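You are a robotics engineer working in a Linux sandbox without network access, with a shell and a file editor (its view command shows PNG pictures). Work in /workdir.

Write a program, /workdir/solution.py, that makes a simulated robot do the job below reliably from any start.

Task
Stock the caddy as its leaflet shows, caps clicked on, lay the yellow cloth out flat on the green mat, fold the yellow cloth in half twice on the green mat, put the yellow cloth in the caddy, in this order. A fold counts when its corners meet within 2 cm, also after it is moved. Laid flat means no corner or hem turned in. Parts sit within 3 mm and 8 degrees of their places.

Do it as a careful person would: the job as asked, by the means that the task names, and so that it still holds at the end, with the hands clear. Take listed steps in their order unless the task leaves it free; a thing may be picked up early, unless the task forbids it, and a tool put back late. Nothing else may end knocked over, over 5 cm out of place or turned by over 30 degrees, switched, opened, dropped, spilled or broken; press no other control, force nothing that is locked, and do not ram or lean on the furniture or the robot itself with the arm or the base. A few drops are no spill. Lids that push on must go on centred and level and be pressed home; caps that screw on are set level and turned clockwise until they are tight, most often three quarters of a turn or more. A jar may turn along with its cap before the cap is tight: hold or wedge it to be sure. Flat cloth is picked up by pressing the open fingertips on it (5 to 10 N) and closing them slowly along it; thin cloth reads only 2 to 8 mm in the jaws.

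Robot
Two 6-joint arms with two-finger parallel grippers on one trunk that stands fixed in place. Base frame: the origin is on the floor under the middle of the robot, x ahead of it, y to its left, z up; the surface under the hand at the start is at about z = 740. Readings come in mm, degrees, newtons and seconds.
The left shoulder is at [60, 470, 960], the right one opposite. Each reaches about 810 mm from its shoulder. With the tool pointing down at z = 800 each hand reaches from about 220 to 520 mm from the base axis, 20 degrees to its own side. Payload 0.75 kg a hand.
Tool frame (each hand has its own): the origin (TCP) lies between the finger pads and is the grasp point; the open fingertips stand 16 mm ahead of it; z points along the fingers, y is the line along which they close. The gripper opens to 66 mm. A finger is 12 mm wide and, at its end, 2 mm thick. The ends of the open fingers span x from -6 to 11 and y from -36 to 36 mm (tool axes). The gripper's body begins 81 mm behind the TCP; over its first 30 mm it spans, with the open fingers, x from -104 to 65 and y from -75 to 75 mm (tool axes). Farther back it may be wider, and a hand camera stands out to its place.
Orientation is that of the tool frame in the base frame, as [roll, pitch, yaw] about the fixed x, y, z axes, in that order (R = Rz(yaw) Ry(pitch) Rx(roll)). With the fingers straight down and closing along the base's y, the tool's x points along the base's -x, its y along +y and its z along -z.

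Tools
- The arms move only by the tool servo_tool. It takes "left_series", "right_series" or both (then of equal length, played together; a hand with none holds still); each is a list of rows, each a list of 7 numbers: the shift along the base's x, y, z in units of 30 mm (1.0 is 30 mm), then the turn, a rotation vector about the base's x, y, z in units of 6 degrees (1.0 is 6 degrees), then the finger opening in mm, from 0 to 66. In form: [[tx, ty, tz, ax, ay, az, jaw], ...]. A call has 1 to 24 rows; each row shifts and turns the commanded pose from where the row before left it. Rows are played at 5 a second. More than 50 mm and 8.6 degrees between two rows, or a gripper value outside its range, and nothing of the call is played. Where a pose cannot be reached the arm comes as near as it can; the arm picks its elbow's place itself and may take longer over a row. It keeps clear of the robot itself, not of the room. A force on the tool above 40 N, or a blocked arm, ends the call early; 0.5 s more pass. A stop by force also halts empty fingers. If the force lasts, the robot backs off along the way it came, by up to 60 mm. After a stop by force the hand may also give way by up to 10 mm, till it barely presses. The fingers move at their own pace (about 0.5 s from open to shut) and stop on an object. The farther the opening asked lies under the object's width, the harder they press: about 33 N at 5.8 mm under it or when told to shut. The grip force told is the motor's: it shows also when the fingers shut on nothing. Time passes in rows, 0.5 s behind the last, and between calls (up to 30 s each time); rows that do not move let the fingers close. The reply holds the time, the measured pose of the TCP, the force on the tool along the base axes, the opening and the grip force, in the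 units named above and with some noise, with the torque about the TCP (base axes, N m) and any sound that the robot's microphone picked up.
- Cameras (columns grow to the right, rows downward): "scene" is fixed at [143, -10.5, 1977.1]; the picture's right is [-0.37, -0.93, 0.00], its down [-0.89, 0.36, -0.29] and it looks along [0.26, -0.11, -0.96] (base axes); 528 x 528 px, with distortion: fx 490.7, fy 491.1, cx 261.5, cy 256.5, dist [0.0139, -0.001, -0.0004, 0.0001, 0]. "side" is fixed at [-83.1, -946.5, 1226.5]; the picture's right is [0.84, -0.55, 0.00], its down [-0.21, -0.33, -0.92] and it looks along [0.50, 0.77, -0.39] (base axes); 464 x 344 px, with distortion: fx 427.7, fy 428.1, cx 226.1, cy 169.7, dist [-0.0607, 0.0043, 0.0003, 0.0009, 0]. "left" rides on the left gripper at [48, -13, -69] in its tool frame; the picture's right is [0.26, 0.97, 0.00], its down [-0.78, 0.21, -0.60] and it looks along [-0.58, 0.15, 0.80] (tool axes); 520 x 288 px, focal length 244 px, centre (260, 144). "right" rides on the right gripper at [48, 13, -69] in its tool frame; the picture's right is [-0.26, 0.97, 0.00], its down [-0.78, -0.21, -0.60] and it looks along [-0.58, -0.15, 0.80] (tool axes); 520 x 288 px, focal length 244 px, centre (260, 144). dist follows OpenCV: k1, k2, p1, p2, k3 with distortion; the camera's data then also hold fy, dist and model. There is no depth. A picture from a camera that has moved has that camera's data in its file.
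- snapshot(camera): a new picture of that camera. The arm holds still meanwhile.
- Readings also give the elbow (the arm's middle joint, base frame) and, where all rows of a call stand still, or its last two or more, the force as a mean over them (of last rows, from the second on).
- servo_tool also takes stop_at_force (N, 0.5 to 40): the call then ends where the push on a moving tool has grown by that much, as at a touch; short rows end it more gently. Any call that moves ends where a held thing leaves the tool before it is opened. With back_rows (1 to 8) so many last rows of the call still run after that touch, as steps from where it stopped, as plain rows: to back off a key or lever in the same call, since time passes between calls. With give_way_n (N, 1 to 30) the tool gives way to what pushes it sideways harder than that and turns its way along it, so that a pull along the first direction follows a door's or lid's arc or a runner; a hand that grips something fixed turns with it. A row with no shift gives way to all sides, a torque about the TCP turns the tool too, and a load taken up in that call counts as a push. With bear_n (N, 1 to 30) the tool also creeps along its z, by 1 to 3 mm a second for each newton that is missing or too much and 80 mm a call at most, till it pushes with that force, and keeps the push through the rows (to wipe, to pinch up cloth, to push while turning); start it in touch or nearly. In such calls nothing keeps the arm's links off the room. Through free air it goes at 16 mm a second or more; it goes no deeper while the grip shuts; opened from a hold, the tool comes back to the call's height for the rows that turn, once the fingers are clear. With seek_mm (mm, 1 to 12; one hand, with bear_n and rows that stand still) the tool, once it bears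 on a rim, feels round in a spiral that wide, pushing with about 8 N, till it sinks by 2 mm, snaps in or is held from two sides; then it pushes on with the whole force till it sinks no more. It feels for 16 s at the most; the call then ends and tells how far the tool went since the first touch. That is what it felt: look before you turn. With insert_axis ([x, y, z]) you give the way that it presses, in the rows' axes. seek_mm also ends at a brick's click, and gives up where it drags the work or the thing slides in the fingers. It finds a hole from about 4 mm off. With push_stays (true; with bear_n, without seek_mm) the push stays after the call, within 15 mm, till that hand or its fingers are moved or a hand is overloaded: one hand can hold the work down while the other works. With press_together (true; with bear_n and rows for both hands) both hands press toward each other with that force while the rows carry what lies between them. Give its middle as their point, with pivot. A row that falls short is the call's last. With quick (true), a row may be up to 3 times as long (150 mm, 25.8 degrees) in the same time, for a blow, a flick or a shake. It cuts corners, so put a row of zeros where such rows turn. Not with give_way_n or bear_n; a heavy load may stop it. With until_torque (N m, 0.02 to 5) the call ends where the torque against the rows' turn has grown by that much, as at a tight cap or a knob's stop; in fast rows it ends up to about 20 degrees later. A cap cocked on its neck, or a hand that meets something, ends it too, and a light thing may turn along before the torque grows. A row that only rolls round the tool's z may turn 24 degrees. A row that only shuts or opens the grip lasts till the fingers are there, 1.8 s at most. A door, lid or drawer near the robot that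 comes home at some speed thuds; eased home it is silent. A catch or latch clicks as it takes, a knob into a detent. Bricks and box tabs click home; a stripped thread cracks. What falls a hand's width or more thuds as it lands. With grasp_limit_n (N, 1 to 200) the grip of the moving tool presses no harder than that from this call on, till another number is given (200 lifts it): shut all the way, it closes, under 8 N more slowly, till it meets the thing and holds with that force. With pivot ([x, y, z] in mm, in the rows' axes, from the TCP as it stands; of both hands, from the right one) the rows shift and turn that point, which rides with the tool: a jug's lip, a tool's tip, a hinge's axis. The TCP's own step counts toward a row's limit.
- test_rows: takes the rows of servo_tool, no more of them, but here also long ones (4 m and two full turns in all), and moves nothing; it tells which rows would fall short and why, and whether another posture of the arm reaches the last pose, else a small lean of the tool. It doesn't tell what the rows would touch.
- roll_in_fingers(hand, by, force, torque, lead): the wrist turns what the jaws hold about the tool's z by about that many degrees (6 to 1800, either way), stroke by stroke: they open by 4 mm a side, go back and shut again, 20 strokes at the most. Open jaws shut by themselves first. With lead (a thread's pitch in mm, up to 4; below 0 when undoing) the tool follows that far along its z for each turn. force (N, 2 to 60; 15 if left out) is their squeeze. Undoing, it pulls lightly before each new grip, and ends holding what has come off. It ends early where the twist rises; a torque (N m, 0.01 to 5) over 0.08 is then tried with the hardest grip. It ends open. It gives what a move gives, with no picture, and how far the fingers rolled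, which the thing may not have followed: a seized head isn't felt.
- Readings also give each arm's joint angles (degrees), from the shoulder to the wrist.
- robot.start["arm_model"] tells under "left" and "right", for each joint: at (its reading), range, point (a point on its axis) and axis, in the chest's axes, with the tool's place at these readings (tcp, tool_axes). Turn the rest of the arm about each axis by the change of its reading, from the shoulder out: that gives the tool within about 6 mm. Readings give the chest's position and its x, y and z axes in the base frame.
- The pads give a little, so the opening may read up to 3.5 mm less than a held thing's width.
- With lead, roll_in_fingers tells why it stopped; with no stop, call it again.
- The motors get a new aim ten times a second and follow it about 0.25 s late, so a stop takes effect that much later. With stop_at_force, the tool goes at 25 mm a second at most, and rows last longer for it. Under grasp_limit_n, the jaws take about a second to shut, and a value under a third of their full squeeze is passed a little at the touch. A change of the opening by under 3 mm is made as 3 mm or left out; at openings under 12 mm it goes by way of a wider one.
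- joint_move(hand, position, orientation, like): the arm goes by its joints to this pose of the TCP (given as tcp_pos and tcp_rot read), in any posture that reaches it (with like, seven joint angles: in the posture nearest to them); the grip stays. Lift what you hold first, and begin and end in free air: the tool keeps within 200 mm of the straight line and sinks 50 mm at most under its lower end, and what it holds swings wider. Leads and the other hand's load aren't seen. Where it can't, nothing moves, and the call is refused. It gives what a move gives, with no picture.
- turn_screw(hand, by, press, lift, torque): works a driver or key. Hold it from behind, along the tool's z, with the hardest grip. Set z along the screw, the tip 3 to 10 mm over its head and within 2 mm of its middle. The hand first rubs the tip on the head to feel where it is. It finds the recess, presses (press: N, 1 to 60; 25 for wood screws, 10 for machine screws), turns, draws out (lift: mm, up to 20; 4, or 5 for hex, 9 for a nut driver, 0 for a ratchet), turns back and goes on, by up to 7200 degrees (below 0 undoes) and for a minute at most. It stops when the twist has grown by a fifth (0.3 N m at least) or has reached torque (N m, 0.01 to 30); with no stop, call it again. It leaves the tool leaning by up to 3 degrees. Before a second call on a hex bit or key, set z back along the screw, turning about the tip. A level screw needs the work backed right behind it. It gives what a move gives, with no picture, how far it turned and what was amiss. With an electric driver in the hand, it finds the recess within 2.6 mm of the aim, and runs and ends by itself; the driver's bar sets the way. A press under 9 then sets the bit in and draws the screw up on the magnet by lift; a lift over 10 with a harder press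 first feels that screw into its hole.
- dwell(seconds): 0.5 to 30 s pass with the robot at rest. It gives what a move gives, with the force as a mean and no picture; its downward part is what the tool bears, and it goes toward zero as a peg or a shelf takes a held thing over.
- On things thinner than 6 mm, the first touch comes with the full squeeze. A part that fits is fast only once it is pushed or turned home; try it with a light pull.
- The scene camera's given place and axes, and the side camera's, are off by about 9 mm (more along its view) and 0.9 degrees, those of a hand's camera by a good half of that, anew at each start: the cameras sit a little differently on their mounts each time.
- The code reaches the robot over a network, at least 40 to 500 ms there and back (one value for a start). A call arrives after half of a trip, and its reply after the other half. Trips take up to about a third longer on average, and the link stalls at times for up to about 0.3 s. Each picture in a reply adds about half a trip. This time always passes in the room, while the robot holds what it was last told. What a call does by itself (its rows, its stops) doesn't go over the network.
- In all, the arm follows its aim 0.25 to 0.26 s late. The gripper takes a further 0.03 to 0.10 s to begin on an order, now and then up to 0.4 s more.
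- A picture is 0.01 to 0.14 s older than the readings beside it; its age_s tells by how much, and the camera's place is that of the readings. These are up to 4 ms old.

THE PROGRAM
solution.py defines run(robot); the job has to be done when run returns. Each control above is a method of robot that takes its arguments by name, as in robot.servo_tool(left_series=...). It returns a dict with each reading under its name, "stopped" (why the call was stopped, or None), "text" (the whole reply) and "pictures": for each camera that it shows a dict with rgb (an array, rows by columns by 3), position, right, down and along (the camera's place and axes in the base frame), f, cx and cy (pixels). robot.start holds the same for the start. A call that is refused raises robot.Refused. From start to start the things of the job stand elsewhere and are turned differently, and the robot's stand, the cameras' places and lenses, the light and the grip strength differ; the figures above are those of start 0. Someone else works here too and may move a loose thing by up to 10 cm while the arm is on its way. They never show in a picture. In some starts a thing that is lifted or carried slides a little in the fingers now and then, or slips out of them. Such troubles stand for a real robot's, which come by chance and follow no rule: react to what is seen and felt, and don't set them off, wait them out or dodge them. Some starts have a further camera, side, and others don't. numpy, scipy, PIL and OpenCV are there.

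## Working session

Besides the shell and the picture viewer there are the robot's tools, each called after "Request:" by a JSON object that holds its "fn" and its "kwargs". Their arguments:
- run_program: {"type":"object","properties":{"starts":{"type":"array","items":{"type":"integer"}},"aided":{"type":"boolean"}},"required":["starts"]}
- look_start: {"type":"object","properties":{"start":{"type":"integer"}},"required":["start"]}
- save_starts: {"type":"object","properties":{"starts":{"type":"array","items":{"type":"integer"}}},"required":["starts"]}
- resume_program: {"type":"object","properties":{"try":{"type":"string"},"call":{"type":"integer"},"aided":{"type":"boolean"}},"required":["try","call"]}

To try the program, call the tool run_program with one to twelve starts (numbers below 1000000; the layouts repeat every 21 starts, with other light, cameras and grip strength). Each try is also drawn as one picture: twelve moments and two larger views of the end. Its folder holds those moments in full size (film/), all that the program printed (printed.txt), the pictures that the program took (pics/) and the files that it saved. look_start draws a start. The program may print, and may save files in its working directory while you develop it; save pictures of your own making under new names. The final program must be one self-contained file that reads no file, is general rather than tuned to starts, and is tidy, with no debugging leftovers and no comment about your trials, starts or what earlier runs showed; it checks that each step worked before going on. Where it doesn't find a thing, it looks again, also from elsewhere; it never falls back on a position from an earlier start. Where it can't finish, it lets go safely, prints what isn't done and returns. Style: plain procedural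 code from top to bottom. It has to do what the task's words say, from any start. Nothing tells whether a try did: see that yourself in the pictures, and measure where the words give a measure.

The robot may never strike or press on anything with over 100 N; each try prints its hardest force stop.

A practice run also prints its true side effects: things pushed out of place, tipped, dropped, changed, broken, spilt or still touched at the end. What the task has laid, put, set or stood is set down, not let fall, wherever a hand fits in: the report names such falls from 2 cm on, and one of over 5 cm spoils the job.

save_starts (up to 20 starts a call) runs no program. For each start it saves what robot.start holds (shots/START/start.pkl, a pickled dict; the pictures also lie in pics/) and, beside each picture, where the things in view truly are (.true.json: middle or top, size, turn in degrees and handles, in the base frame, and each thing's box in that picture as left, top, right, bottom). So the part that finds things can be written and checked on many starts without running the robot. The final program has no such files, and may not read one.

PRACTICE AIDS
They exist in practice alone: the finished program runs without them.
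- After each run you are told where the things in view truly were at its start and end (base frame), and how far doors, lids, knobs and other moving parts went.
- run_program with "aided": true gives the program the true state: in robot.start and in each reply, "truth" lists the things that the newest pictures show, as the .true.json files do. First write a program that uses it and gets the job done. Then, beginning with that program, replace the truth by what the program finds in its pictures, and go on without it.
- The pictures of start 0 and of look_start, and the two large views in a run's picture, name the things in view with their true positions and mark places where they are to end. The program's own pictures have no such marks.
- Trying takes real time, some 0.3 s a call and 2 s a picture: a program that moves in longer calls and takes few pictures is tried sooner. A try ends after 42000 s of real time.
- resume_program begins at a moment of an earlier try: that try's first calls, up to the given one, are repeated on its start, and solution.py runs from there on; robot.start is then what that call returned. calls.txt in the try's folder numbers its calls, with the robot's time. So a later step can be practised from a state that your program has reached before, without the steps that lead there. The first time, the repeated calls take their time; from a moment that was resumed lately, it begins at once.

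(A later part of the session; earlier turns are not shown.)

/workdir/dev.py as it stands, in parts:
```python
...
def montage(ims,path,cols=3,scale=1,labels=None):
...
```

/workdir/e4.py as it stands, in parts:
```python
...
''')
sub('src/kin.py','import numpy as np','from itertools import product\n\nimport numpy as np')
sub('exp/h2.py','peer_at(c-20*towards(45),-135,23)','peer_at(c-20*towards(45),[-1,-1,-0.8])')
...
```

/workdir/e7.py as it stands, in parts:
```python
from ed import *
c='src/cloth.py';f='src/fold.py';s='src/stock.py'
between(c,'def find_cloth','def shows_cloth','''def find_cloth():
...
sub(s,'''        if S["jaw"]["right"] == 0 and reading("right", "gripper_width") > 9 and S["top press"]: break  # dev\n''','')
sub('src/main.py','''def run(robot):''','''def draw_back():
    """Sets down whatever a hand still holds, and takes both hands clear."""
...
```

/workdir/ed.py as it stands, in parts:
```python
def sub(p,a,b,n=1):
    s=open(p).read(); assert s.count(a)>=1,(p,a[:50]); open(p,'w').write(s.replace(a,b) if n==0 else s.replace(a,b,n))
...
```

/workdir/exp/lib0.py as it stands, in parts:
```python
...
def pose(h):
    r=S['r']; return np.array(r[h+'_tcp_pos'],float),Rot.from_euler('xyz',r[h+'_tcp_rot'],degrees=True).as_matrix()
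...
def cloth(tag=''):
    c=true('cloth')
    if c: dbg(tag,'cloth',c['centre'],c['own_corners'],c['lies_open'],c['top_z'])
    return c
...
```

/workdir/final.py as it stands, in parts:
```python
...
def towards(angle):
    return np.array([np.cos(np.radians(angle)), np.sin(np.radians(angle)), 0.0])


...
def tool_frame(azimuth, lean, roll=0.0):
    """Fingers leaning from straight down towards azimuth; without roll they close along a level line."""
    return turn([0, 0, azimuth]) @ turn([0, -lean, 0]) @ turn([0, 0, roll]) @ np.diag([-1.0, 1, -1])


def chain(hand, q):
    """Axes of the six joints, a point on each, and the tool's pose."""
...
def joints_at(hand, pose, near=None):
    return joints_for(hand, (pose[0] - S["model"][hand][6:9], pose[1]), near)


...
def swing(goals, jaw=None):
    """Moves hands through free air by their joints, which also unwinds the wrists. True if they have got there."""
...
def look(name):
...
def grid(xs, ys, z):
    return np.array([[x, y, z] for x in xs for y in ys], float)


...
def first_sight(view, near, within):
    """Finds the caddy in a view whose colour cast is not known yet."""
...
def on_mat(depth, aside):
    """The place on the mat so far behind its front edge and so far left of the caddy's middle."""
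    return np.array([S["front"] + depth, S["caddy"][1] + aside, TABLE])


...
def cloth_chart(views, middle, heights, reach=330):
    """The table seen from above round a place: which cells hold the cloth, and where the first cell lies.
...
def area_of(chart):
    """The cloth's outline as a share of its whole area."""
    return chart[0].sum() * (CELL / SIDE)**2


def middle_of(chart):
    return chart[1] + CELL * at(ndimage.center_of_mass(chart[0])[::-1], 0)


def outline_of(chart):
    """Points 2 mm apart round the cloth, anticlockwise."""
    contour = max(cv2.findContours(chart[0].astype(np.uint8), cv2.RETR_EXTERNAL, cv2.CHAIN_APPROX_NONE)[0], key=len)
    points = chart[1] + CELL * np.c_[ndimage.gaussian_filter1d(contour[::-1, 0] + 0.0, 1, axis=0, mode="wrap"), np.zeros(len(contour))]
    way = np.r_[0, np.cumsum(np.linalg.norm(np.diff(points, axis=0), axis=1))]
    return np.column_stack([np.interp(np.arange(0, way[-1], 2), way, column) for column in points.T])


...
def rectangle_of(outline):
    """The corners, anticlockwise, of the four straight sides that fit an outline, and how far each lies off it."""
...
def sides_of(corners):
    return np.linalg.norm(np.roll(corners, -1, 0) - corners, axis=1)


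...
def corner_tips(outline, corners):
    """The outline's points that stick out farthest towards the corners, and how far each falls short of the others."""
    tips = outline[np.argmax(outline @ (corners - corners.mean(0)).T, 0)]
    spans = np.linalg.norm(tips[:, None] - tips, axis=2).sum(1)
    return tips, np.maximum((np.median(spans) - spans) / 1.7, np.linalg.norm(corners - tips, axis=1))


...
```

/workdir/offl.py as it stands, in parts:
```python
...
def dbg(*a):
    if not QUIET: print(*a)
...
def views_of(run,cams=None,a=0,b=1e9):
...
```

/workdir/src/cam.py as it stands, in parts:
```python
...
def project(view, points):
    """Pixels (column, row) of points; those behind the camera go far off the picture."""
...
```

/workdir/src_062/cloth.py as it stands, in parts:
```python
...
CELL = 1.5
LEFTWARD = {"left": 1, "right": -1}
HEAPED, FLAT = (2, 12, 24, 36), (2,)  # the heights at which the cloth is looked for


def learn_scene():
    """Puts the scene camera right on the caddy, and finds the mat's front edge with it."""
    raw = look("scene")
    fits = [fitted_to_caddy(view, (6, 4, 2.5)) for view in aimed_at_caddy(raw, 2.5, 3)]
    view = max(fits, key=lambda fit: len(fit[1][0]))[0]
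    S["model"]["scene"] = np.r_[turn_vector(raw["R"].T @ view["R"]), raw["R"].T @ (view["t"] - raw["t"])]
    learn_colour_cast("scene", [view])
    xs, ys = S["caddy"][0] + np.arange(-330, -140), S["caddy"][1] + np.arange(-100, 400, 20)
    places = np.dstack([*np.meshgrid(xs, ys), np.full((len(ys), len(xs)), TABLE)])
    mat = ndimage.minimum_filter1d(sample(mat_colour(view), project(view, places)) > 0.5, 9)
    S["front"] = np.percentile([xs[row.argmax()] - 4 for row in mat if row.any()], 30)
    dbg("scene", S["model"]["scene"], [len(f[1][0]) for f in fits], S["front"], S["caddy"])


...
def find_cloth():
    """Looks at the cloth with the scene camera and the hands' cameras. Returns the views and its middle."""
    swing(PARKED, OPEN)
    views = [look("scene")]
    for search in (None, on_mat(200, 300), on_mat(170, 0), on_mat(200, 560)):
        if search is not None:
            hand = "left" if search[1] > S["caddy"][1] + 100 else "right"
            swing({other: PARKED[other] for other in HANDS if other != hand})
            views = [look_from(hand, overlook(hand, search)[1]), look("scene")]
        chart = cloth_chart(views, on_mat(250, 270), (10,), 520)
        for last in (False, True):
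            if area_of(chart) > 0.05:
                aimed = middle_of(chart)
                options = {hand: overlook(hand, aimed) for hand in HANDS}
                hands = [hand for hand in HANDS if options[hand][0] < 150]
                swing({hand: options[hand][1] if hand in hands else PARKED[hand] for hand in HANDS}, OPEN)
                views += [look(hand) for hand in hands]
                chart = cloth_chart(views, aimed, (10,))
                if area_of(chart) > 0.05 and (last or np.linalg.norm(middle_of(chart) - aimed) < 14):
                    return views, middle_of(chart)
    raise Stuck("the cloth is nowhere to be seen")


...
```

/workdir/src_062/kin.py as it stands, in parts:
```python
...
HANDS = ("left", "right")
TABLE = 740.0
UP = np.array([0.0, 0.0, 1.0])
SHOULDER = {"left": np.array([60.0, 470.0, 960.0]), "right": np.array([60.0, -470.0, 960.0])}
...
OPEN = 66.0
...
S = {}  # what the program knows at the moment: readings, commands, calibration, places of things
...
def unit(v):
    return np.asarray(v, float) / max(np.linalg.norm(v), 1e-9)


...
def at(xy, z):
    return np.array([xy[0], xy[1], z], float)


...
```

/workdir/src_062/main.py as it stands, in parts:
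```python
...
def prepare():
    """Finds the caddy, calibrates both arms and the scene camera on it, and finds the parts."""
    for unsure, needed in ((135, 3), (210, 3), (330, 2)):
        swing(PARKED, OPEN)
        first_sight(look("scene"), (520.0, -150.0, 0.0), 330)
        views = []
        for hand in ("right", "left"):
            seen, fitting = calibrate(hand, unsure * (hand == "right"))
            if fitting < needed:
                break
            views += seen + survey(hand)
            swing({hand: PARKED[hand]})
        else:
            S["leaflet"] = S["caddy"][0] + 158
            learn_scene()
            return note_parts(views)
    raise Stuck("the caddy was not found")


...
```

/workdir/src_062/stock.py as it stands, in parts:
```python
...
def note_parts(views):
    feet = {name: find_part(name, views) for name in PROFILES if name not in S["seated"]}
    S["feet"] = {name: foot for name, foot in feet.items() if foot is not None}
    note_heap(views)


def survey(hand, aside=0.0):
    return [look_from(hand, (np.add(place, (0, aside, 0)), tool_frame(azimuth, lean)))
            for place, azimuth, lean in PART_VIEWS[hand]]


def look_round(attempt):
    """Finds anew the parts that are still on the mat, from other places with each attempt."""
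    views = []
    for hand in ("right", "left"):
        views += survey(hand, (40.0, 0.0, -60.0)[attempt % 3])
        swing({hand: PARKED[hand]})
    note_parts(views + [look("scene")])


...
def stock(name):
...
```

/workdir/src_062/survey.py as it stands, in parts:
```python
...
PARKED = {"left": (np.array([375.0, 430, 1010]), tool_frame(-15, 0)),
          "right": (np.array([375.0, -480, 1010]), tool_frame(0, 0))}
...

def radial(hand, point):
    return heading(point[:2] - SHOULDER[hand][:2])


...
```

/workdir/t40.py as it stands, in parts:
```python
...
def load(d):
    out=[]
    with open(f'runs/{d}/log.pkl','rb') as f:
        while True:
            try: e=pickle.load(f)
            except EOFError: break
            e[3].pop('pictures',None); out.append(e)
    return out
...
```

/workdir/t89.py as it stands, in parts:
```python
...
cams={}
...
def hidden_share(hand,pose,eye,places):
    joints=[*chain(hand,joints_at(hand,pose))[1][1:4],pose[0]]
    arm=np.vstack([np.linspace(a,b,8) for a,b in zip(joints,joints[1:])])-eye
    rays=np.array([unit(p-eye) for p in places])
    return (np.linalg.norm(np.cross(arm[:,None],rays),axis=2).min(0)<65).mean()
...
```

```bash
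cd /workdir && cat >> t89.py <<'E'
print('---')
def park(hand,by,r,z):
    a=by*LEFTWARD[hand]
    return at(SHOULDER[hand]+r*towards(a),z),tool_frame(a,0)
opts=[(by,r,z) for by in (0,25,50,70) for r in (315,200) for z in (1010,1120)]
S['model']['right']=np.zeros(15)
for o in opts: print(o,joints_at('right',park('right',*o)).round(),chain('right',joints_at('right',park('right',*o)))[1][2].round())
for k,e in cams.items():
    r=[(round(hidden_share('right',park('right',*o),e,cad),2),round(hidden_share('right',park('right',*o),e,clo),2),o) for o in opts]
    if max(r[0][:2])>0.1: print(k,e.round(),[(float(a),float(b),o) for a,b,o in sorted(r,key=lambda x:2*x[0]+x[1]+x[2][0]/300)[:4]])
E
python3 t89.py | sed -n '/---/,$p'
```

```text
---
(0, 315, 1010) [  0.  -7. 108.   0.  79.   0.] [  80. -470. 1265.]
(0, 315, 1120) [  0.  -7.  87.   0. 100.   0.] [  80. -470. 1265.]
(0, 200, 1010) [  0. -30. 127.   0.  82.   0.] [ -37. -470. 1250.]
(0, 200, 1120) [  0. -29. 106.   0. 103.   0.] [ -32. -470. 1252.]
(25, 315, 1010) [-25.  -7. 108.   0.  79.  -0.] [  78. -479. 1265.]
(25, 315, 1120) [-25.  -7.  87.   0. 100.  -0.] [  78. -478. 1265.]
(25, 200, 1010) [-25. -30. 127.   0.  82.  -0.] [ -28. -429. 1250.]
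(25, 200, 1120) [-25. -29. 106.   0. 103.  -0.] [ -24. -431. 1252.]
(50, 315, 1010) [-50.  -7. 108.   0.  79.  -0.] [  73. -485. 1265.]
(50, 315, 1120) [-50.  -7.  87.   0. 100.  -0.] [  73. -485. 1265.]
(50, 200, 1010) [-50. -30. 127.   0.  82.   0.] [  -3. -395. 1250.]
(50, 200, 1120) [-50. -29. 106.   0. 103.   0.] [   1. -399. 1252.]
(70, 315, 1010) [-70.  -7. 108.   0.  79.   0.] [  67. -489. 1265.]
(70, 315, 1120) [-70.  -7.  87.   0. 100.  -0.] [  67. -489. 1265.]
(70, 200, 1010) [-70. -30. 127.   0.  82.   0.] [  27. -379. 1250.]
(70, 200, 1120) [-70. -29. 106.   0. 103.   0.] [  28. -383. 1252.]
17 [ -139. -1088.  1638.] [(0.03, 0.42, (0, 315, 1120)), (0.14, 0.56, (0, 200, 1120)), (0.19, 0.58, (25, 315, 1120)), (0.33, 0.64, (0, 315, 1010))]
8 [ -31. -938. 1188.] [(0.0, 0.11, (0, 200, 1120)), (0.0, 0.17, (0, 315, 1010)), (0.0, 0.17, (0, 315, 1120)), (0.0, 0.11, (25, 200, 1120))]
9 [ 380. -890. 1557.] [(0.0, 0.0, (0, 200, 1010)), (0.0, 0.0, (0, 200, 1120)), (0.0, 0.0, (25, 200, 1010)), (0.0, 0.0, (25, 200, 1120))]
900002 [ 142. -985. 1281.] [(0.0, 0.0, (0, 315, 1120)), (0.0, 0.06, (0, 200, 1120)), (0.0, 0.14, (25, 315, 1120)), (0.0, 0.14, (70, 200, 1010))]
900004 [ 164. -873. 1510.] [(0.0, 0.0, (70, 315, 1010)), (0.0, 0.0, (70, 200, 1010)), (0.0, 0.08, (70, 200, 1120)), (0.11, 0.14, (50, 200, 1010))]
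900005 [ 188. -629. 1774.] [(0.0, 0.0, (25, 200, 1010)), (0.03, 0.0, (25, 315, 1010)), (0.0, 0.0, (50, 315, 1010)), (0.0, 0.0, (50, 315, 1120))]
900026 [ 142. -968. 1316.] [(0.0, 0.06, (0, 315, 1120)), (0.0, 0.19, (0, 200, 1120)), (0.0, 0.17, (70, 200, 1010)), (0.0, 0.19, (70, 200, 1120))]
900037 [   91. -1101.  1828.] [(0.0, 0.0, (70, 315, 1010)), (0.0, 0.0, (70, 200, 1010)), (0.0, 0.06, (70, 200, 1120)), (0.08, 0.03, (50, 200, 1010))]
900052 [ 225. -910. 1467.] [(0.0, 0.0, (70, 315, 1010)), (0.0, 0.0, (70, 315, 1120)), (0.0, 0.0, (70, 200, 1010)), (0.0, 0.0, (70, 200, 1120))]
900057 [ 197. -959. 1470.] [(0.0, 0.0, (70, 315, 1010)), (0.0, 0.0, (70, 200, 1010)), (0.0, 0.0, (70, 200, 1120)), (0.0, 0.28, (50, 200, 1010))]
900058 [  210. -1016.  1350.] [(0.0, 0.19, (0, 315, 1120)), (0.0, 0.22, (0, 200, 1120)), (0.0, 0.0, (70, 200, 1010)), (0.0, 0.0, (70, 200, 1120))]
900059 [ 137. -871. 1472.] [(0.0, 0.0, (70, 200, 1010)), (0.06, 0.06, (70, 315, 1010)), (0.0, 0.39, (70, 200, 1120)), (0.19, 0.25, (0, 315, 1120))]
50 [   59. -1309.  1376.] [(0.0, 0.0, (0, 315, 1120)), (0.0, 0.0, (0, 200, 1120)), (0.0, 0.06, (25, 200, 1120)), (0.0, 0.08, (25, 315, 1120))]
80 [ 203. -731. 1684.] [(0.0, 0.0, (50, 315, 1010)), (0.0, 0.0, (50, 315, 1120)), (0.0, 0.0, (50, 200, 1010)), (0.0, 0.0, (50, 200, 1120))]
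92 [ -53. -923. 1904.] [(0.0, 0.0, (70, 200, 1010)), (0.03, 0.03, (70, 315, 1010)), (0.11, 0.03, (70, 315, 1120)), (0.17, 0.03, (50, 200, 1010))]
93 [ 342. -930. 2026.] [(0.0, 0.0, (0, 200, 1010)), (0.0, 0.06, (0, 200, 1120)), (0.0, 0.0, (25, 200, 1010)), (0.0, 0.0, (25, 200, 1120))]
```

```bash
cd /workdir && cat > t90.py <<'E'
from offl import *
import sys,re,ast,json
for run in sys.argv[1:]:
    txt=open(run+'/dbg.txt').read().split('\n')
    ev=[]
    for l in txt:
        m=re.match(r'\[(\d+) \d+s\] (see \d+|FOLD1) (\[\[.*\]\]) ([\d.]+)',l)
        if m and (float(m[4])>0.95 or m[2]=='FOLD1'): ev.append((int(m[1]),m[2],np.array(ast.literal_eval(m[3]),float)))
    if not ev: continue
    V,_=views_of(run,['left','right','scene'])
    print(run,np.round(json.load(open(run+'/pics/000_scene.json'))['position']))
    for n,tag,T in ev[:7]:
        vs=[v for v in V if v['n']<=n]
        k=max(i for i,v in enumerate(vs) if v['name']=='scene');vs=vs[k:]
        out=[]
        for use in (vs,vs[1:]):
            ch=cloth_chart(use,at(T.mean(0),TABLE),(2,) if tag!='FOLD1' else (6,));o=outline_of(ch);c,fl=rectangle_of(o)
            tips,g=corner_tips(o,c)
            err=np.array([c[np.linalg.norm((c-t)[:,:2],axis=1).argmin()][:2]-t[:2] for t in T])
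            out.append('a%.2f fl%4.1f %s g%s sh%s'%(area_of(ch),fl,sides_of(c).round().astype(int),g.round().astype(int),np.median(err,0).round().astype(int)))
        print('  ',n,tag,len(vs),' | '.join(out))
E
python3 t90.py runs/050_start9 runs/050_start17 runs/053_start50 runs/062_start93 runs/054_start80 runs/062_start87 runs/062_start89 runs/062_start97 2>&1 | cut -c1-220
```

```text
runs/050_start9 [ 380. -890. 1557.]
   159 see 6 5 a0.99 fl17.1 [283 300 299 286] g[18  4  9 10] sh[ 3 -1] | a0.99 fl17.6 [284 300 298 286] g[19  4  9 11] sh[ 3 -1]
   174 see 7 5 a0.98 fl20.5 [273 296 303 299] g[22  2  7 11] sh[ 2 -3] | a0.99 fl20.4 [273 296 303 298] g[22  2  9 11] sh[ 2 -3]
   189 see 8 5 a1.01 fl13.6 [292 299 298 292] g[14  1  8  6] sh[ 0 -3] | a1.01 fl13.5 [293 299 296 292] g[14  2  7  6] sh[ 0 -3]
   204 see 9 5 a1.01 fl22.8 [290 294 299 298] g[23  5  7  7] sh[ 0 -5] | a1.01 fl22.9 [290 294 300 299] g[24  5  9  7] sh[ 0 -5]
   243 see 11 5 a1.02 fl 8.5 [295 293 295 300] g[5 7 8 5] sh[1 0] | a1.02 fl 8.0 [296 293 295 300] g[5 8 8 5] sh[0 0]
   267 FOLD1 5 a0.52 fl 9.0 [149 297 147 301] g[ 9  9 12  5] sh[ 4 -1] | a0.51 fl 8.9 [149 297 147 300] g[ 9  9 12  4] sh[ 4 -1]
runs/050_start17 [ -139. -1088.  1638.]
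   147 see 6 3 a0.98 fl24.0 [298 292 288 291] g[ 6  7 10 25] sh[-3  1] | a0.90 fl66.3 [294 293 288 291] g[ 5  9 10 25] sh[-5  1]
   228 see 12 3 a1.01 fl17.9 [289 297 296 295] g[19  3 10  6] sh[1 2] | a0.92 fl57.6 [261 298 303 296] g[18 27 13  6] sh[-7  0]
   240 see 13 3 a1.01 fl21.1 [291 296 296 295] g[24  2 10  6] sh[1 3] | a0.92 fl56.3 [268 297 301 296] g[23 20 13  6] sh[-6  1]
   252 see 14 3 a1.01 fl15.7 [293 296 294 297] g[18  2 10  6] sh[1 3] | a0.90 fl68.1 [271 296 299 299] g[21 21 13  6] sh[-5  1]
   264 see 15 3 a1.01 fl18.2 [286 295 302 298] g[15  6 11  6] sh[-3  3] | a0.92 fl59.2 [259 297 307 299] g[17 33 15  6] sh[-3  2]
   288 FOLD1 5 a0.53 fl 8.6 [152 295 149 303] g[10 10 10  5] sh[8 1] | a0.52 fl 7.9 [152 294 149 303] g[7 9 9 5] sh[8 2]
runs/053_start50 [   59. -1309.  1376.]
   539 see 3 3 a0.99 fl 7.6 [276 295 298 298] g[ 4 12  8  5] sh[1 2] | a0.95 fl48.8 [272 295 298 298] g[ 4 12  7  5] sh[1 2]
   551 see 4 3 a1.01 fl 6.5 [295 291 294 296] g[4 5 3 5] sh[-3  0] | a0.96 fl52.3 [289 291 295 296] g[5 6 3 5] sh[-3  0]
   575 FOLD1 5 a0.52 fl 4.8 [149 298 148 298] g[7 7 5 6] sh[ 2 -1] | a0.52 fl 6.2 [149 297 148 298] g[4 9 3 7] sh[2 0]
runs/062_start93 [ 342. -930. 2026.]
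   367 see 7 3 a0.99 fl15.3 [275 294 292 298] g[ 5 16  7  2] sh[-3 -3] | a0.92 fl65.9 [282 293 291 298] g[6 5 6 1] sh[-3 -3]
   379 see 8 3 a1.03 fl 4.7 [293 294 297 301] g[4 2 2 3] sh[ 1 -1] | a0.94 fl66.4 [287 294 294 301] g[5 4 4 2] sh[-1 -1]
   396 see 9 3 a1.03 fl 5.0 [291 295 298 302] g[5 3 0 3] sh[ 1 -1] | a0.94 fl66.0 [285 294 297 301] g[5 4 2 2] sh[-1 -1]
   417 FOLD1 3 a0.52 fl 5.6 [150 294 149 301] g[6 5 5 3] sh[ 3 -3] | a0.52 fl 4.6 [148 294 148 300] g[5 6 4 3] sh[ 3 -3]
runs/054_start80 [ 203. -731. 1684.]
   140 see 4 3 a0.99 fl19.7 [298 276 293 306] g[ 5 26 12  6] sh[0 0] | a0.95 fl57.7 [299 272 290 307] g[ 7  9 16  6] sh[ 0 -1]
   152 see 5 3 a1.01 fl27.3 [296 291 297 300] g[ 4 31  6  4] sh[1 0] | a0.94 fl55.0 [298 288 285 299] g[ 5 31  8  4] sh[-1 -1]
   157 see 6 3 a1.01 fl26.3 [296 290 297 299] g[ 4 33  6  4] sh[1 0] | a0.94 fl55.4 [298 287 285 299] g[ 5 32  9  4] sh[-2 -1]
   169 see 7 3 a0.99 fl15.8 [291 278 298 302] g[ 6 22  6  5] sh[1 0] | a0.93 fl51.7 [293 275 284 302] g[ 6 20  9  5] sh[-3 -1]
   181 see 8 3 a1.02 fl13.9 [299 282 297 305] g[ 7 16  5  4] sh[ 1 -2] | a0.96 fl57.3 [299 280 291 305] g[ 8 15  7  4] sh[-1 -2]
   214 see 10 3 a1.02 fl 6.8 [294 300 296 294] g[8 6 5 3] sh[ 1 -1] | a0.97 fl51.9 [293 298 290 294] g[8 6 3 3] sh[ 0 -2]
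   235 FOLD1 3 a0.53 fl 5.4 [150 298 150 302] g[4 6 6 7] sh[ 3 -2] | a0.52 fl 5.6 [149 297 148 301] g[4 7 4 6] sh[ 1 -2]
runs/062_start87 [ 199.  -60. 1967.]
   401 see 8 3 a1.01 fl10.2 [294 289 293 302] g[ 6  4  3 11] sh[-1  0] | a1.00 fl18.5 [294 288 291 301] g[ 6  4  2 10] sh[-2 -1]
   418 see 9 3 a1.02 fl10.7 [293 291 295 302] g[ 5  5  2 12] sh[-1 -1] | a1.00 fl18.1 [293 289 291 301] g[ 5  5  2 11] sh[-2 -2]
   452 see 11 3 a1.03 fl 9.8 [297 297 296 300] g[ 5 10  6  3] sh[ 1 -1] | a1.02 fl19.8 [297 297 291 299] g[ 5 10  3  3] sh[-1 -1]
   475 see 12 3 a1.03 fl 9.1 [295 299 297 300] g[4 9 4 3] sh[ 0 -1] | a1.02 fl19.8 [294 298 293 299] g[4 9 1 2] sh[-1 -1]
   492 see 13 3 a1.03 fl 7.8 [292 299 298 300] g[4 9 4 3] sh[1 0] | a1.02 fl19.8 [292 298 294 299] g[4 8 2 2] sh[ 0 -1]
   527 see 15 3 a1.00 fl 6.0 [291 297 292 293] g[1 7 1 6] sh[0 1] | a0.99 fl22.9 [291 296 289 292] g[0 6 2 6] sh[-1  0]
   544 see 16 3 a1.02 fl 5.9 [289 298 296 296] g[1 7 1 3] sh[1 1] | a1.00 fl18.6 [288 297 292 295] g[2 6 1 3] sh[0 1]
runs/062_start89 [ 521.  148. 2020.]
   368 see 5 3 a1.00 fl12.9 [282 294 296 300] g[ 2  7  9 13] sh[3 2] | a0.97 fl36.5 [280 294 292 301] g[ 2  7  6 13] sh[1 2]
   380 see 6 3 a1.02 fl13.4 [297 298 292 297] g[ 3 10  2 14] sh[ 0 -1] | a0.98 fl44.2 [296 298 290 297] g[ 3 11  3 14] sh[-1 -1]
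   392 see 7 3 a1.03 fl12.7 [295 299 294 300] g[ 2  8  2 13] sh[0 0] | a1.00 fl38.3 [294 300 292 300] g[ 2 12  4 14] sh[0 0]
   404 see 8 3 a1.03 fl12.8 [295 299 294 300] g[ 4  8  3 16] sh[1 0] | a1.00 fl39.3 [294 299 292 300] g[ 4 10  2 15] sh[0 0]
   421 see 9 3 a1.03 fl 9.7 [293 299 296 300] g[ 2  7  2 10] sh[ 1 -1] | a0.99 fl43.9 [291 299 294 300] g[ 2  9  2 10] sh[ 0 -1]
   432 see 10 3 a1.03 fl 9.7 [293 298 296 300] g[ 3  8  3 11] sh[1 0] | a1.00 fl39.4 [292 299 294 300] g[ 2 10  3 11] sh[ 0 -1]
   524 see 16 3 a1.01 fl 7.6 [292 298 290 299] g[3 5 4 5] sh[-4  0] | a0.99 fl38.3 [289 297 288 299] g[4 9 4 5] sh[-4 -1]
runs/062_start97 [ -53. -121. 2258.]
   400 see 5 3 a1.01 fl 5.7 [291 292 294 296] g[1 5 4 3] sh[-1  1] | a0.94 fl62.4 [284 292 295 296] g[ 1 12  5  3] sh[-1  1]
   417 see 6 3 a1.01 fl 5.4 [287 293 296 297] g[1 5 1 2] sh[0 1] | a0.93 fl60.8 [277 293 298 297] g[ 1 13  3  2] sh[1 1]
   438 FOLD1 3 a0.51 fl 4.4 [147 293 148 298] g[5 6 4 7] sh[ 2 -2] | a0.51 fl 4.3 [147 293 147 298] g[5 6 3 7] sh[ 2 -2]
```

```bash
cd /workdir && cat > t91.py <<'E'
from offl import *
import sys
ims=[]
for a in sys.argv[1:]:
    run,n=a.split('@');n=int(n)
    V,_=views_of('runs/'+run,['left','right','scene'],n-12,n)
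    k=max(i for i,v in enumerate(V) if v['name']=='scene');vs=V[k:]
    mid=middle_of(cloth_chart(vs,on_mat(200,300),(2,)))
    for v in vs[:3]:
        st=np.arange(-200,200,1.0)
        pl=np.dstack([*np.meshgrid(mid[0]-st,mid[1]-st,indexing='ij'),np.full((400,400),TABLE+2)])
        px=project(v,pl).astype(np.float32)
        im=cv2.remap(v['rgb'],px,None,cv2.INTER_LINEAR);fr=cv2.remap(v['free'],px,None,cv2.INTER_LINEAR)
        ims.append((im*(0.4+0.6*fr[...,None])).astype(np.uint8))
montage(ims,'v/a.jpg',cols=3)
E
python3 t91.py 062_start93@396 062_start97@417 053_start50@551
```

```text
(no output)
```

View /workdir/v/a.jpg

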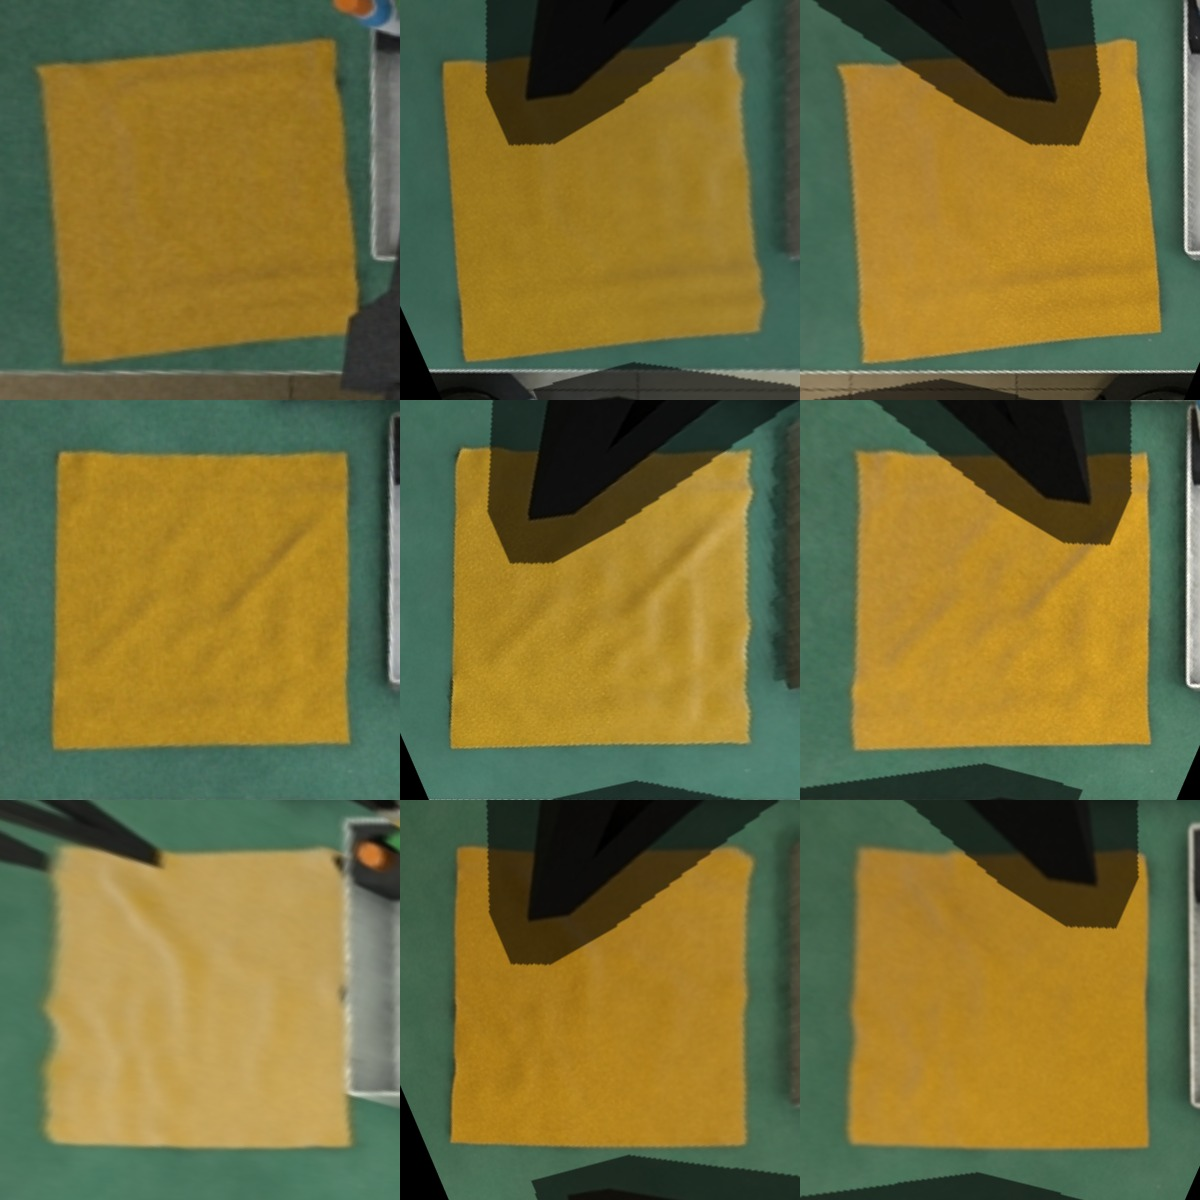

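```bash
cd /workdir && python3 - <<'E'
from ed import *
sub('src/survey.py','''def radial(hand, point):''','''def hidden_share(hand, pose, eye):
    """How much of the place of work an arm in this pose hides from an eye."""
    joints = [*chain(hand, joints_at(hand, pose))[1][1:4], pose[0]]
    arm = np.vstack([np.linspace(a, b, 8) for a, b in zip(joints, joints[1:])]) - eye
    places = np.vstack([grid(np.linspace(370, 660, 8), np.linspace(-400, -120, 8), TABLE),
                        grid(np.linspace(280, 600, 6), np.linspace(-110, 230, 6), TABLE)])
    rays = np.array([unit(place - eye) for place in places])
    return (np.linalg.norm(np.cross(arm[:, None], rays), axis=2).min(0) < 65).mean()


def plan_aside(eye):
    """Poses out of the scene camera's way for those arms that are in it when parked."""
    aside = {}
    for hand, side in LEFTWARD.items():
        poses = [(at(SHOULDER[hand] + radius * towards(side * by), z), tool_frame(side * by, 0))
                 for by, radius, z in product((0, 35, 70), (315, 230), (1010, 1130))]
        shares = [hidden_share(hand, pose, eye) + 0.004 * i for i, pose in enumerate(poses)]
        if min(shares) < hidden_share(hand, PARKED[hand], eye) - 0.06:
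            aside[hand] = poses[np.argmin(shares)]
    dbg("aside", aside)
    return aside


def overview():
    """The scene camera's view with the arms out of its way. They end parked."""
    swing(PARKED, OPEN)
    swing(S["aside"])
    view = look("scene")
    swing({hand: PARKED[hand] for hand in S["aside"]})
    return view


def radial(hand, point):''')
sub('src/cloth.py','''LEFTWARD = {"left": 1, "right": -1}
''','')
sub('src/kin.py','''TABLE = 740.0
''','''LEFTWARD = {"left": 1, "right": -1}
TABLE = 740.0
''')
sub('src/cloth.py','''    raw = look("scene")
    fits''','''    raw = overview()
    fits''')
sub('src/cloth.py','''    swing(PARKED, OPEN)
    views = [look("scene")]
''','''    views = [overview()]
''')
sub('src/stock.py','note_parts(views + [look("scene")])','note_parts(views + [overview()])')
sub('src/main.py','''    for unsure, needed in ((135, 3), (210, 3), (330, 2)):
        swing(PARKED, OPEN)
        first_sight(look("scene"), (520.0, -150.0, 0.0), 330)
''','''    S["aside"] = plan_aside(look("scene")["t"])
    for unsure, needed in ((135, 3), (210, 3), (330, 2)):
        first_sight(overview(), (520.0, -150.0, 0.0), 330)
''')
E
cat cr.py; python3 cr.py 062 84 85 102 98 2>&1 | cut -c1-200
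```

```text
# compact spread history with measures
import sys,re
for st in sys.argv[2:]:
    f=re.sub(r'\n(?!\[\d+ \d+s\])',' ',open(f'/workdir/runs/{sys.argv[1]}_start{st}/dbg.txt').read())
    print('== start',st); line=''
    for l in f.split('\n'):
        m=re.match(r'\[(\d+) (\d+)s\] (.*)',l)
        if not m: continue
        t=m[3].strip()
        k=re.match(r'(see \d+|FOLD\d|END) (\[\[.*\]\]) ([\d.]+) ([\d.]+)',t)
        if k:
            if line: print(line)
            c=eval(k[2]); import numpy as np; c=np.array(c)
            if k[1].startswith('see') and float(k[3])>0.8:
                mid=c.mean(0); c=c[np.argsort(np.arctan2(c[:,1]-mid[1],c[:,0]-mid[0]))]
            line=f'{m[1]} {m[2]}s {k[1].replace("see ","s")} {k[3]} z{"/".join(str(z-740) for z in c[:,2])}'
        elif not line: continue
        elif t.startswith('area') and not t.startswith('area 0 '):
            v=re.findall(r'-?[\d.]+',t); v=[float(x) for x in v]
            line+=f' a{v[0]}'+(f' fl{v[1]:.0f} sd{min(v[2:6]):.0f} tp{v[6]:.0f} g{"/".join("%d"%x for x in v[7:11])}' if v[0]>0.8 else '')
        elif t.startswith('lay'): line+=' LAY'+t[3:].replace(' -1.0','<').replace(' 1.0','>')
        elif t.startswith('iron'): line+=' iron'+t.split()[1][0]+t.split()[2]
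        elif t.startswith('rub'): line+=' rub'
        elif t.startswith('slid') and 'rub' not in line: line+=' smooth'
        elif t.startswith('pinch '): line+=' '+' '.join(a[0].upper()+b for a,b in re.findall(r"'(left|right)', array\(\[.*?\]\), ([\d.]+)",t))
        elif t.startswith('fold') : line+=' '+t
        elif t.startswith('lag'): line+=' '+t
        elif t.startswith('STOP') and 'held thing' not in t: line+=' STOP'
        elif t.startswith('lost') and t.split()[-1]!='0': line+=' '+t
    print(line)
== start 84
236 305s s0 0.22 z1/24/28/1 a0.27 L4.8
255 344s s1 0.31 z3/28/1/1 a0.32 L3.0 R2.0 LAY< same
292 394s s2 0.34 z30/1/10/4 a0.33 L4.4 R2.5 LAY< same
317 435s s3 0.49 z9/1/14/3 a0.49 L2.5 R2.9 LAY> same
340 473s s4 0.81 z1/13/2/1 a0.84 fl13 sd236 tp229 g12/13/11/9 smooth
352 491s s5 0.94 z1/10/3/1 a0.98 fl7 sd279 tp274 g4/7/5/7 smooth
364 510s s6 0.95 z1/10/6/1 a1.0 fl8 sd289 tp281 g3/3/8/6 ironl8 ironl0
381 540s s7 0.96 z1/11/4/1 a1.0 fl6 sd286 tp283 g2/3/4/5 ironl0
392 559s s8 0.95 z1/11/3/1 a0.98 fl6 sd282 tp279 g4/2/4/6 smooth
404 577s s9 0.97 z1/11/4/1 a1.01 fl4 sd291 tp285 g3/3/3/4 L2.5 R2.6 LAY< same
428 617s s10 0.95 z1/9/4/1 a0.98 fl5 sd282 tp281 g5/5/8/3 smooth
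440 636s s11 0.98 z2/10/4/1 a1.02 fl6 sd293 tp291 g3/2/4/3 ironl0
451 654s s12 0.99 z2/10/4/1 a1.02 fl4 sd291 tp287 g2/4/3/3 L3.8 R2.6
472 688s FOLD1 0.52 z1/1/12/7 fold: AGAIN
477 695s s0 0.52 z1/1/12/7 a0.53 L2.3 R2.5 LAY< same
501 735s s1 0.55 z1/2/11/6 a0.56 L2.5 R2.6 LAY> same
524 773s s2 0.88 z2/1/1/1 a0.91 fl14 sd250 tp257 g6/9/13/4 smooth
536 791s s3 0.96 z1/2/3/1 a0.99 fl7 sd267 tp273 g5/6/13/5 smooth
548 810s s4 0.94 z1/7/1/1 a0.97 fl15 sd268 tp277 g6/4/14/3 smooth
560 828s s5 0.99 z1/5/3/1 a1.01 fl7 sd282 tp287 g3/1/6/4 ironl3 ironl0
577 858s s6 0.98 z1/4/1/1 a1.02 fl6 sd288 tp290 g3/3/5/5 L2.5 R2.6
598 891s FOLD1 0.53 z1/8/1/2 fold: AGAIN
603 898s s0 0.53 z1/8/1/2 a0.55 L13.0 R2.5 fold: dropped [2.0, 2.5] STOP STOP STOP STOP
629 942s s1 0.51 z1/1/1/4 a0.52 L2.1 R10.1 LAY> same
656 985s s2 0.77 z1/1/1/1 a0.79 L2.5 R2.5 LAY< same
680 1024s s3 0.91 z1/1/1/1 a0.95 fl12 sd266 tp264 g7/4/4/13 smooth
692 1042s s4 0.97 z1/4/1/1 a1.01 fl10 sd289 tp279 g5/2/3/13 rub
704 1059s s5 0.98 z1/4/1/1 a1.01 fl13 sd283 tp280 g4/2/2/14 rub
716 1077s s6 0.98 z1/4/1/1 a1.01 fl7 sd282 tp279 g8/2/1/7 smooth
728 1095s s7 0.97 z1/4/1/1 a1.02 fl6 sd289 tp287 g6/1/3/6 ironr0 ironl0
745 1124s s8 0.97 z1/4/1/1 a1.02 fl5 sd290 tp287 g4/1/3/5 L2.5 R2.6
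766 1157s FOLD1 0.5 z7/5/1/12 L3.0
792 1190s FOLD2 0.27 z9/13/15/10 R9.6
817 1227s FOLD2 0.27 z7/8/11/7 lag [24  5] fold: AGAIN
827 1243s s0 0.27 z7/8/11/7 a0.32 R4.2 STOP
849 1287s s1 0.21 z1/1/7/11 a0.2 L7.9
868 1326s s2 0.3 z2/6/1/2 a0.3 L4.5 R2.6 LAY< same
892 1365s s3 0.43 z2/2/1/1 a0.43 L2.5 R1.8 LAY> same
915 1410s s4 0.9 z1/1/1/15 a0.94 fl13 sd275 tp261 g17/14/11/11 smooth
927 1426s s5 0.99 z0/1/1/17 a1.03 fl10 sd292 tp282 g5/11/6/10 rub
939 1444s s6 0.98 z0/1/1/17 a1.02 fl16 sd292 tp273 g5/17/7/11 rub
951 1463s s7 0.98 z0/1/1/17 a1.02 fl10 sd292 tp285 g3/5/7/10
954 1467s END 0.98 z0/17/1/1
== start 85
232 299s s0 0.27 z1/9/1/1 a0.28 L3.5
251 333s s1 0.26 z1/19/19/1 a0.27 L16.3 R2.4 LAY< same
274 373s s2 0.42 z3/43/1/1 a0.44 L0.7 R1.8 L9.2 LAY> same STOP
308 431s s3 0.9 z3/3/1/1 a0.92 fl13 sd263 tp261 g3/17/19/4 smooth
320 449s s4 1.0 z1/1/2/1 a1.02 fl13 sd292 tp276 g3/13/5/5 rub
332 468s s5 1.0 z1/1/2/1 a1.02 fl8 sd293 tp279 g3/10/5/4 ironr19 ironl0
349 498s s6 1.0 z1/1/2/1 a1.02 fl12 sd292 tp277 g4/14/5/4 L2.6 R2.6 LAY> over asked over
370 533s s7 0.89 z10/7/6/1 a0.92 fl11 sd262 tp256 g12/6/1/2 smooth
382 550s s8 0.91 z9/5/5/1 a0.93 fl6 sd264 tp263 g5/6/1/4 smooth
394 569s s9 0.9 z9/5/5/1 a0.93 fl6 sd264 tp260 g7/4/2/2 smooth
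406 587s s10 0.9 z10/4/5/1 a0.93 fl5 sd266 tp261 g5/4/2/2 L2.6 R2.6 LAY< same
429 623s s11 0.91 z9/1/1/2 a0.94 fl8 sd267 tp265 g20/8/3/2 smooth
441 642s s12 0.98 z11/1/1/2 a1.01 fl9 sd293 tp283 g11/6/2/1 rub
453 660s s13 0.98 z12/1/1/2 a1.02 fl8 sd292 tp290 g8/4/2/2 ironr0 ironl0
470 690s s14 0.99 z11/1/1/2 a1.02 fl7 sd292 tp290 g7/4/2/3 L2.6 R2.6
491 723s FOLD1 0.51 z5/2/1/1 L3.1
517 756s FOLD2 0.27 z4/2/1/14 R4.8
542 792s FOLD2 0.27 z8/7/5/18 lag [19  2] fold: AGAIN
552 808s s0 0.27 z8/7/5/18 a0.3 R4.0 STOP
574 849s s1 0.22 z1/1/2/9 a0.22 L11.4
593 888s s2 0.24 z1/1/1/2 a0.26 L4.2 R4.6 LAY< same
619 929s s3 0.59 z1/15/1/12 a0.61 L2.6 R2.4 LAY> same
643 967s s4 0.85 z11/7/4/1 a0.87 fl35 sd206 tp239 g2/13/36/9 L2.4 R2.6 LAY< same
666 1006s s5 0.93 z1/12/1/1 a0.97 fl13 sd282 tp268 g1/3/4/14 smooth
678 1025s s6 0.98 z1/14/1/1 a1.02 fl13 sd292 tp279 g3/5/3/15 rub
690 1043s s7 0.98 z1/14/1/1 a1.03 fl12 sd294 tp281 g1/4/1/13 rub
702 1061s s8 0.99 z1/14/1/1 a1.03 fl13 sd292 tp280 g2/4/2/15 ironl0
713 1080s s9 0.98 z1/14/1/1 a1.02 fl13 sd292 tp281 g1/4/1/15 L2.6 R2.9 LAY< over asked over
734 1116s s10 0.84 z12/2/10/5 a0.88 fl8 sd251 tp240 g9/2/7/4 smooth
746 1135s s11 0.87 z12/2/10/5 a0.89 fl7 sd253 tp243 g8/3/5/4 smooth
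758 1153s s12 0.89 z11/2/10/9 a0.91 fl6 sd249 tp249 g7/3/7/3 smooth
770 1172s s13 0.88 z11/2/10/8 a0.91 fl6 sd251 tp251 g6/2/6/6 L2.6 R2.4 LAY> same
792 1210s s14 0.91 z1/1/12/1 a0.94 fl11 sd264 tp265 g12/11/12/4 smooth
804 1227s s15 0.99 z1/2/12/1 a1.02 fl6 sd294 tp286 g7/3/6/4 ironr0 ironl4 ironl0
827 1270s s16 0.99 z1/2/9/1 a1.03 fl4 sd293 tp287 g5/3/5/2 L2.6 R2.6
848 1304s FOLD1 0.49 z1/7/7/12 lost 97 L1.8 fold: back
869 1337s FOLD1 0.49 z1/6/7/13 L2.4
895 1371s FOLD2 0.26 z1/18/12/12 R10.8
920 1406s FOLD2 0.26 z5/13/16/14 lag [28  4] fold: AGAIN
930 1423s s0 0.26 z5/13/16/14 a0.32 R8.8 STOP
952 1463s s1 0.44 z5/1/5/16 a0.46
955 1467s END 0.44 z5/1/5/16
== start 102
319 501s s0 0.24 z1/9/1/19 a0.24 L6.1
338 543s s1 0.34 z3/30/1/1 a0.34 L5.3 R0.0 R2.3 LAY> same
370 623s s2 0.52 z4/1/1/2 a0.52 L2.5 R3.0 LAY< same
393 677s s3 0.74 z5/1/1/1 a0.76 smooth
405 700s s4 0.84 z1/1/5/2 a0.86 fl21 sd244 tp255 g20/21/8/5 L2.3 R2.5 LAY< same
428 747s s5 0.85 z1/1/1/4 a0.87 fl14 sd256 tp251 g24/8/5/17 smooth
440 770s s6 0.94 z2/4/2/6 a0.97 fl11 sd285 tp279 g5/5/4/12 rub
452 792s s7 0.95 z2/4/2/4 a0.98 fl8 sd285 tp284 g8/4/5/8 ironr0 ironl0
469 828s s8 0.95 z2/4/2/4 a0.98 fl6 sd284 tp284 g7/3/4/6 ironr0 ironl0
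486 863s s9 0.96 z1/4/2/4 a0.98 fl6 sd283 tp285 g5/1/4/7 smooth
498 886s s10 0.97 z2/4/2/5 a1.0 fl6 sd290 tp287 g3/3/5/5 L2.7 R2.5 LAY> same
521 934s s11 0.94 z2/1/1/6 a0.96 fl7 sd277 tp275 g3/6/10/6 smooth
533 956s s12 0.98 z2/5/1/4 a1.01 fl6 sd292 tp287 g5/6/5/5 ironr13 ironl0
550 990s s13 0.98 z2/1/1/4 a1.01 fl6 sd289 tp284 g4/6/4/3 L4.8 R2.5
571 1035s FOLD1 0.5 z1/2/5/1 fold: AGAIN
576 1044s s0 0.5 z1/2/5/1 a0.51 L2.5 R2.5 LAY> same
598 1092s s1 0.84 z1/1/1/4 a0.87 fl86 sd151 tp236 g7/87/21/8 L2.7 R2.7 LAY< same
621 1139s s2 0.87 z1/13/8/1 a0.9 fl9 sd242 tp246 g19/7/2/4 smooth
633 1162s s3 0.98 z2/15/7/1 a1.01 fl5 sd291 tp289 g5/6/3/3 ironr26 ironl0
650 1198s s4 0.98 z2/6/7/1 a1.02 fl5 sd292 tp289 g4/4/3/2 L2.7 R2.7
671 1245s FOLD1 0.51 z1/6/7/1 L2.3
697 1288s FOLD2 0.26 z2/2/7/9 R3.2
722 1334s FOLD2 0.27 z7/5/10/12 lag [37  9] fold: AGAIN
732 1354s s0 0.27 z7/5/10/12 a0.32 R3.2 STOP
754 1403s s1 0.21 z1/9/1/1 a0.21 L6.7
773 1449s s2 0.2 z1/5/2/1 a0.18 L14.4
792 1493s s3 0.21 z1/16/3/1 a0.21
795 1497s END 0.21 z1/16/3/1
== start 98
244 359s s0 0.26 z1/14/1/3 a0.28 L11.4
263 405s s1 0.32 z31/24/1/1 a0.33 L3.1 R3.9 LAY< same
289 456s s2 0.31 z1/28/3/16 a0.31 L5.2 R11.2 LAY< same
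312 499s s3 0.35 z1/24/1/6 a0.36 L2.3 R2.3 LAY> same
339 548s s4 0.86 z1/1/4/2 a0.88 fl21 sd219 tp238 g9/21/9/5 smooth
351 568s s5 0.98 z1/1/4/2 a1.02 fl5 sd290 tp283 g3/8/2/3 ironr20 ironl0
368 601s s6 0.99 z1/1/4/1 a1.01 fl5 sd287 tp279 g3/8/3/3 ironr20 ironl0
385 632s s7 0.98 z1/1/4/2 a1.01 fl4 sd284 tp279 g3/5/2/3 smooth
397 653s s8 1.0 z1/1/5/1 a1.02 fl4 sd295 tp293 g2/3/2/4 L2.6 R2.6 LAY< same
420 696s s9 0.96 z1/1/6/3 a1.0 fl6 sd288 tp283 g2/6/2/4 ironr19 ironl0
437 729s s10 0.96 z1/1/6/1 a1.0 fl5 sd285 tp283 g3/6/2/2 L2.6 R2.6
458 767s FOLD1 0.5 z1/1/4/9 L3.9
484 807s FOLD2 0.27 z1/31/3/3 fold: AGAIN
489 815s s0 0.27 z1/31/3/3 a0.26 L2.6
508 855s s1 0.34 z1/1/10/21 a0.33 L3.6 R0.0 R2.3 LAY> same
540 914s s2 0.6 z1/7/1/3 a0.62 L2.6 R2.6 LAY< same
563 955s s3 0.88 z13/1/1/1 a0.9 fl16 sd264 tp257 g13/10/17/9 smooth
575 976s s4 0.98 z13/1/1/1 a1.0 fl13 sd291 tp273 g6/4/18/3 rub
587 996s s5 0.98 z13/1/1/1 a1.0 fl10 sd291 tp278 g7/4/12/3 rub
599 1016s s6 0.98 z13/1/1/1 a1.0 fl7 sd290 tp285 g8/5/6/3 ironr0 ironl6 ironl0
622 1064s s7 0.99 z7/1/1/1 a1.01 fl8 sd289 tp277 g5/5/10/3 ironl5 ironl0
639 1100s s8 0.99 z7/1/1/1 a1.01 fl9 sd291 tp276 g4/6/11/3 L11.2 R2.6 LAY< over asked over
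661 1142s s9 0.82 z3/1/1/5 a0.85 fl12 sd233 tp224 g10/13/9/4 smooth
673 1163s s10 0.85 z3/1/1/5 a0.88 fl8 sd251 tp241 g8/6/2/5 L2.6 R2.6 LAY> same
696 1205s s11 0.82 z1/1/1/6 a0.85 fl6 sd240 tp243 g3/8/7/6 smooth
708 1225s s12 0.95 z1/1/16/6 a0.99 fl9 sd281 tp279 g3/6/10/5 smooth
720 1246s s13 0.93 z1/1/16/6 a0.97 fl20 sd284 tp271 g3/11/15/5 rub
732 1266s s14 0.94 z1/1/9/6 a0.97 fl18 sd281 tp275 g3/11/15/5 smooth
744 1286s s15 1.0 z1/1/12/6 a1.04 fl5 sd296 tp287 g2/6/4/5 ironr16 ironl0
761 1317s s16 1.0 z1/1/12/6 a1.03 fl6 sd296 tp290 g2/6/3/4 L2.6 R2.6
782 1355s FOLD1 0.51 z1/1/17/3 L3.1
808 1394s FOLD2 0.26 z26/1/7/17 R10.9
833 1434s FOLD2 0.27 z14/5/11/19 lag [21  3] fold: AGAIN
843 1453s s0 0.27 z14/5/11/19 a0.33
846 1457s END 0.27 z14/5/11/19
```

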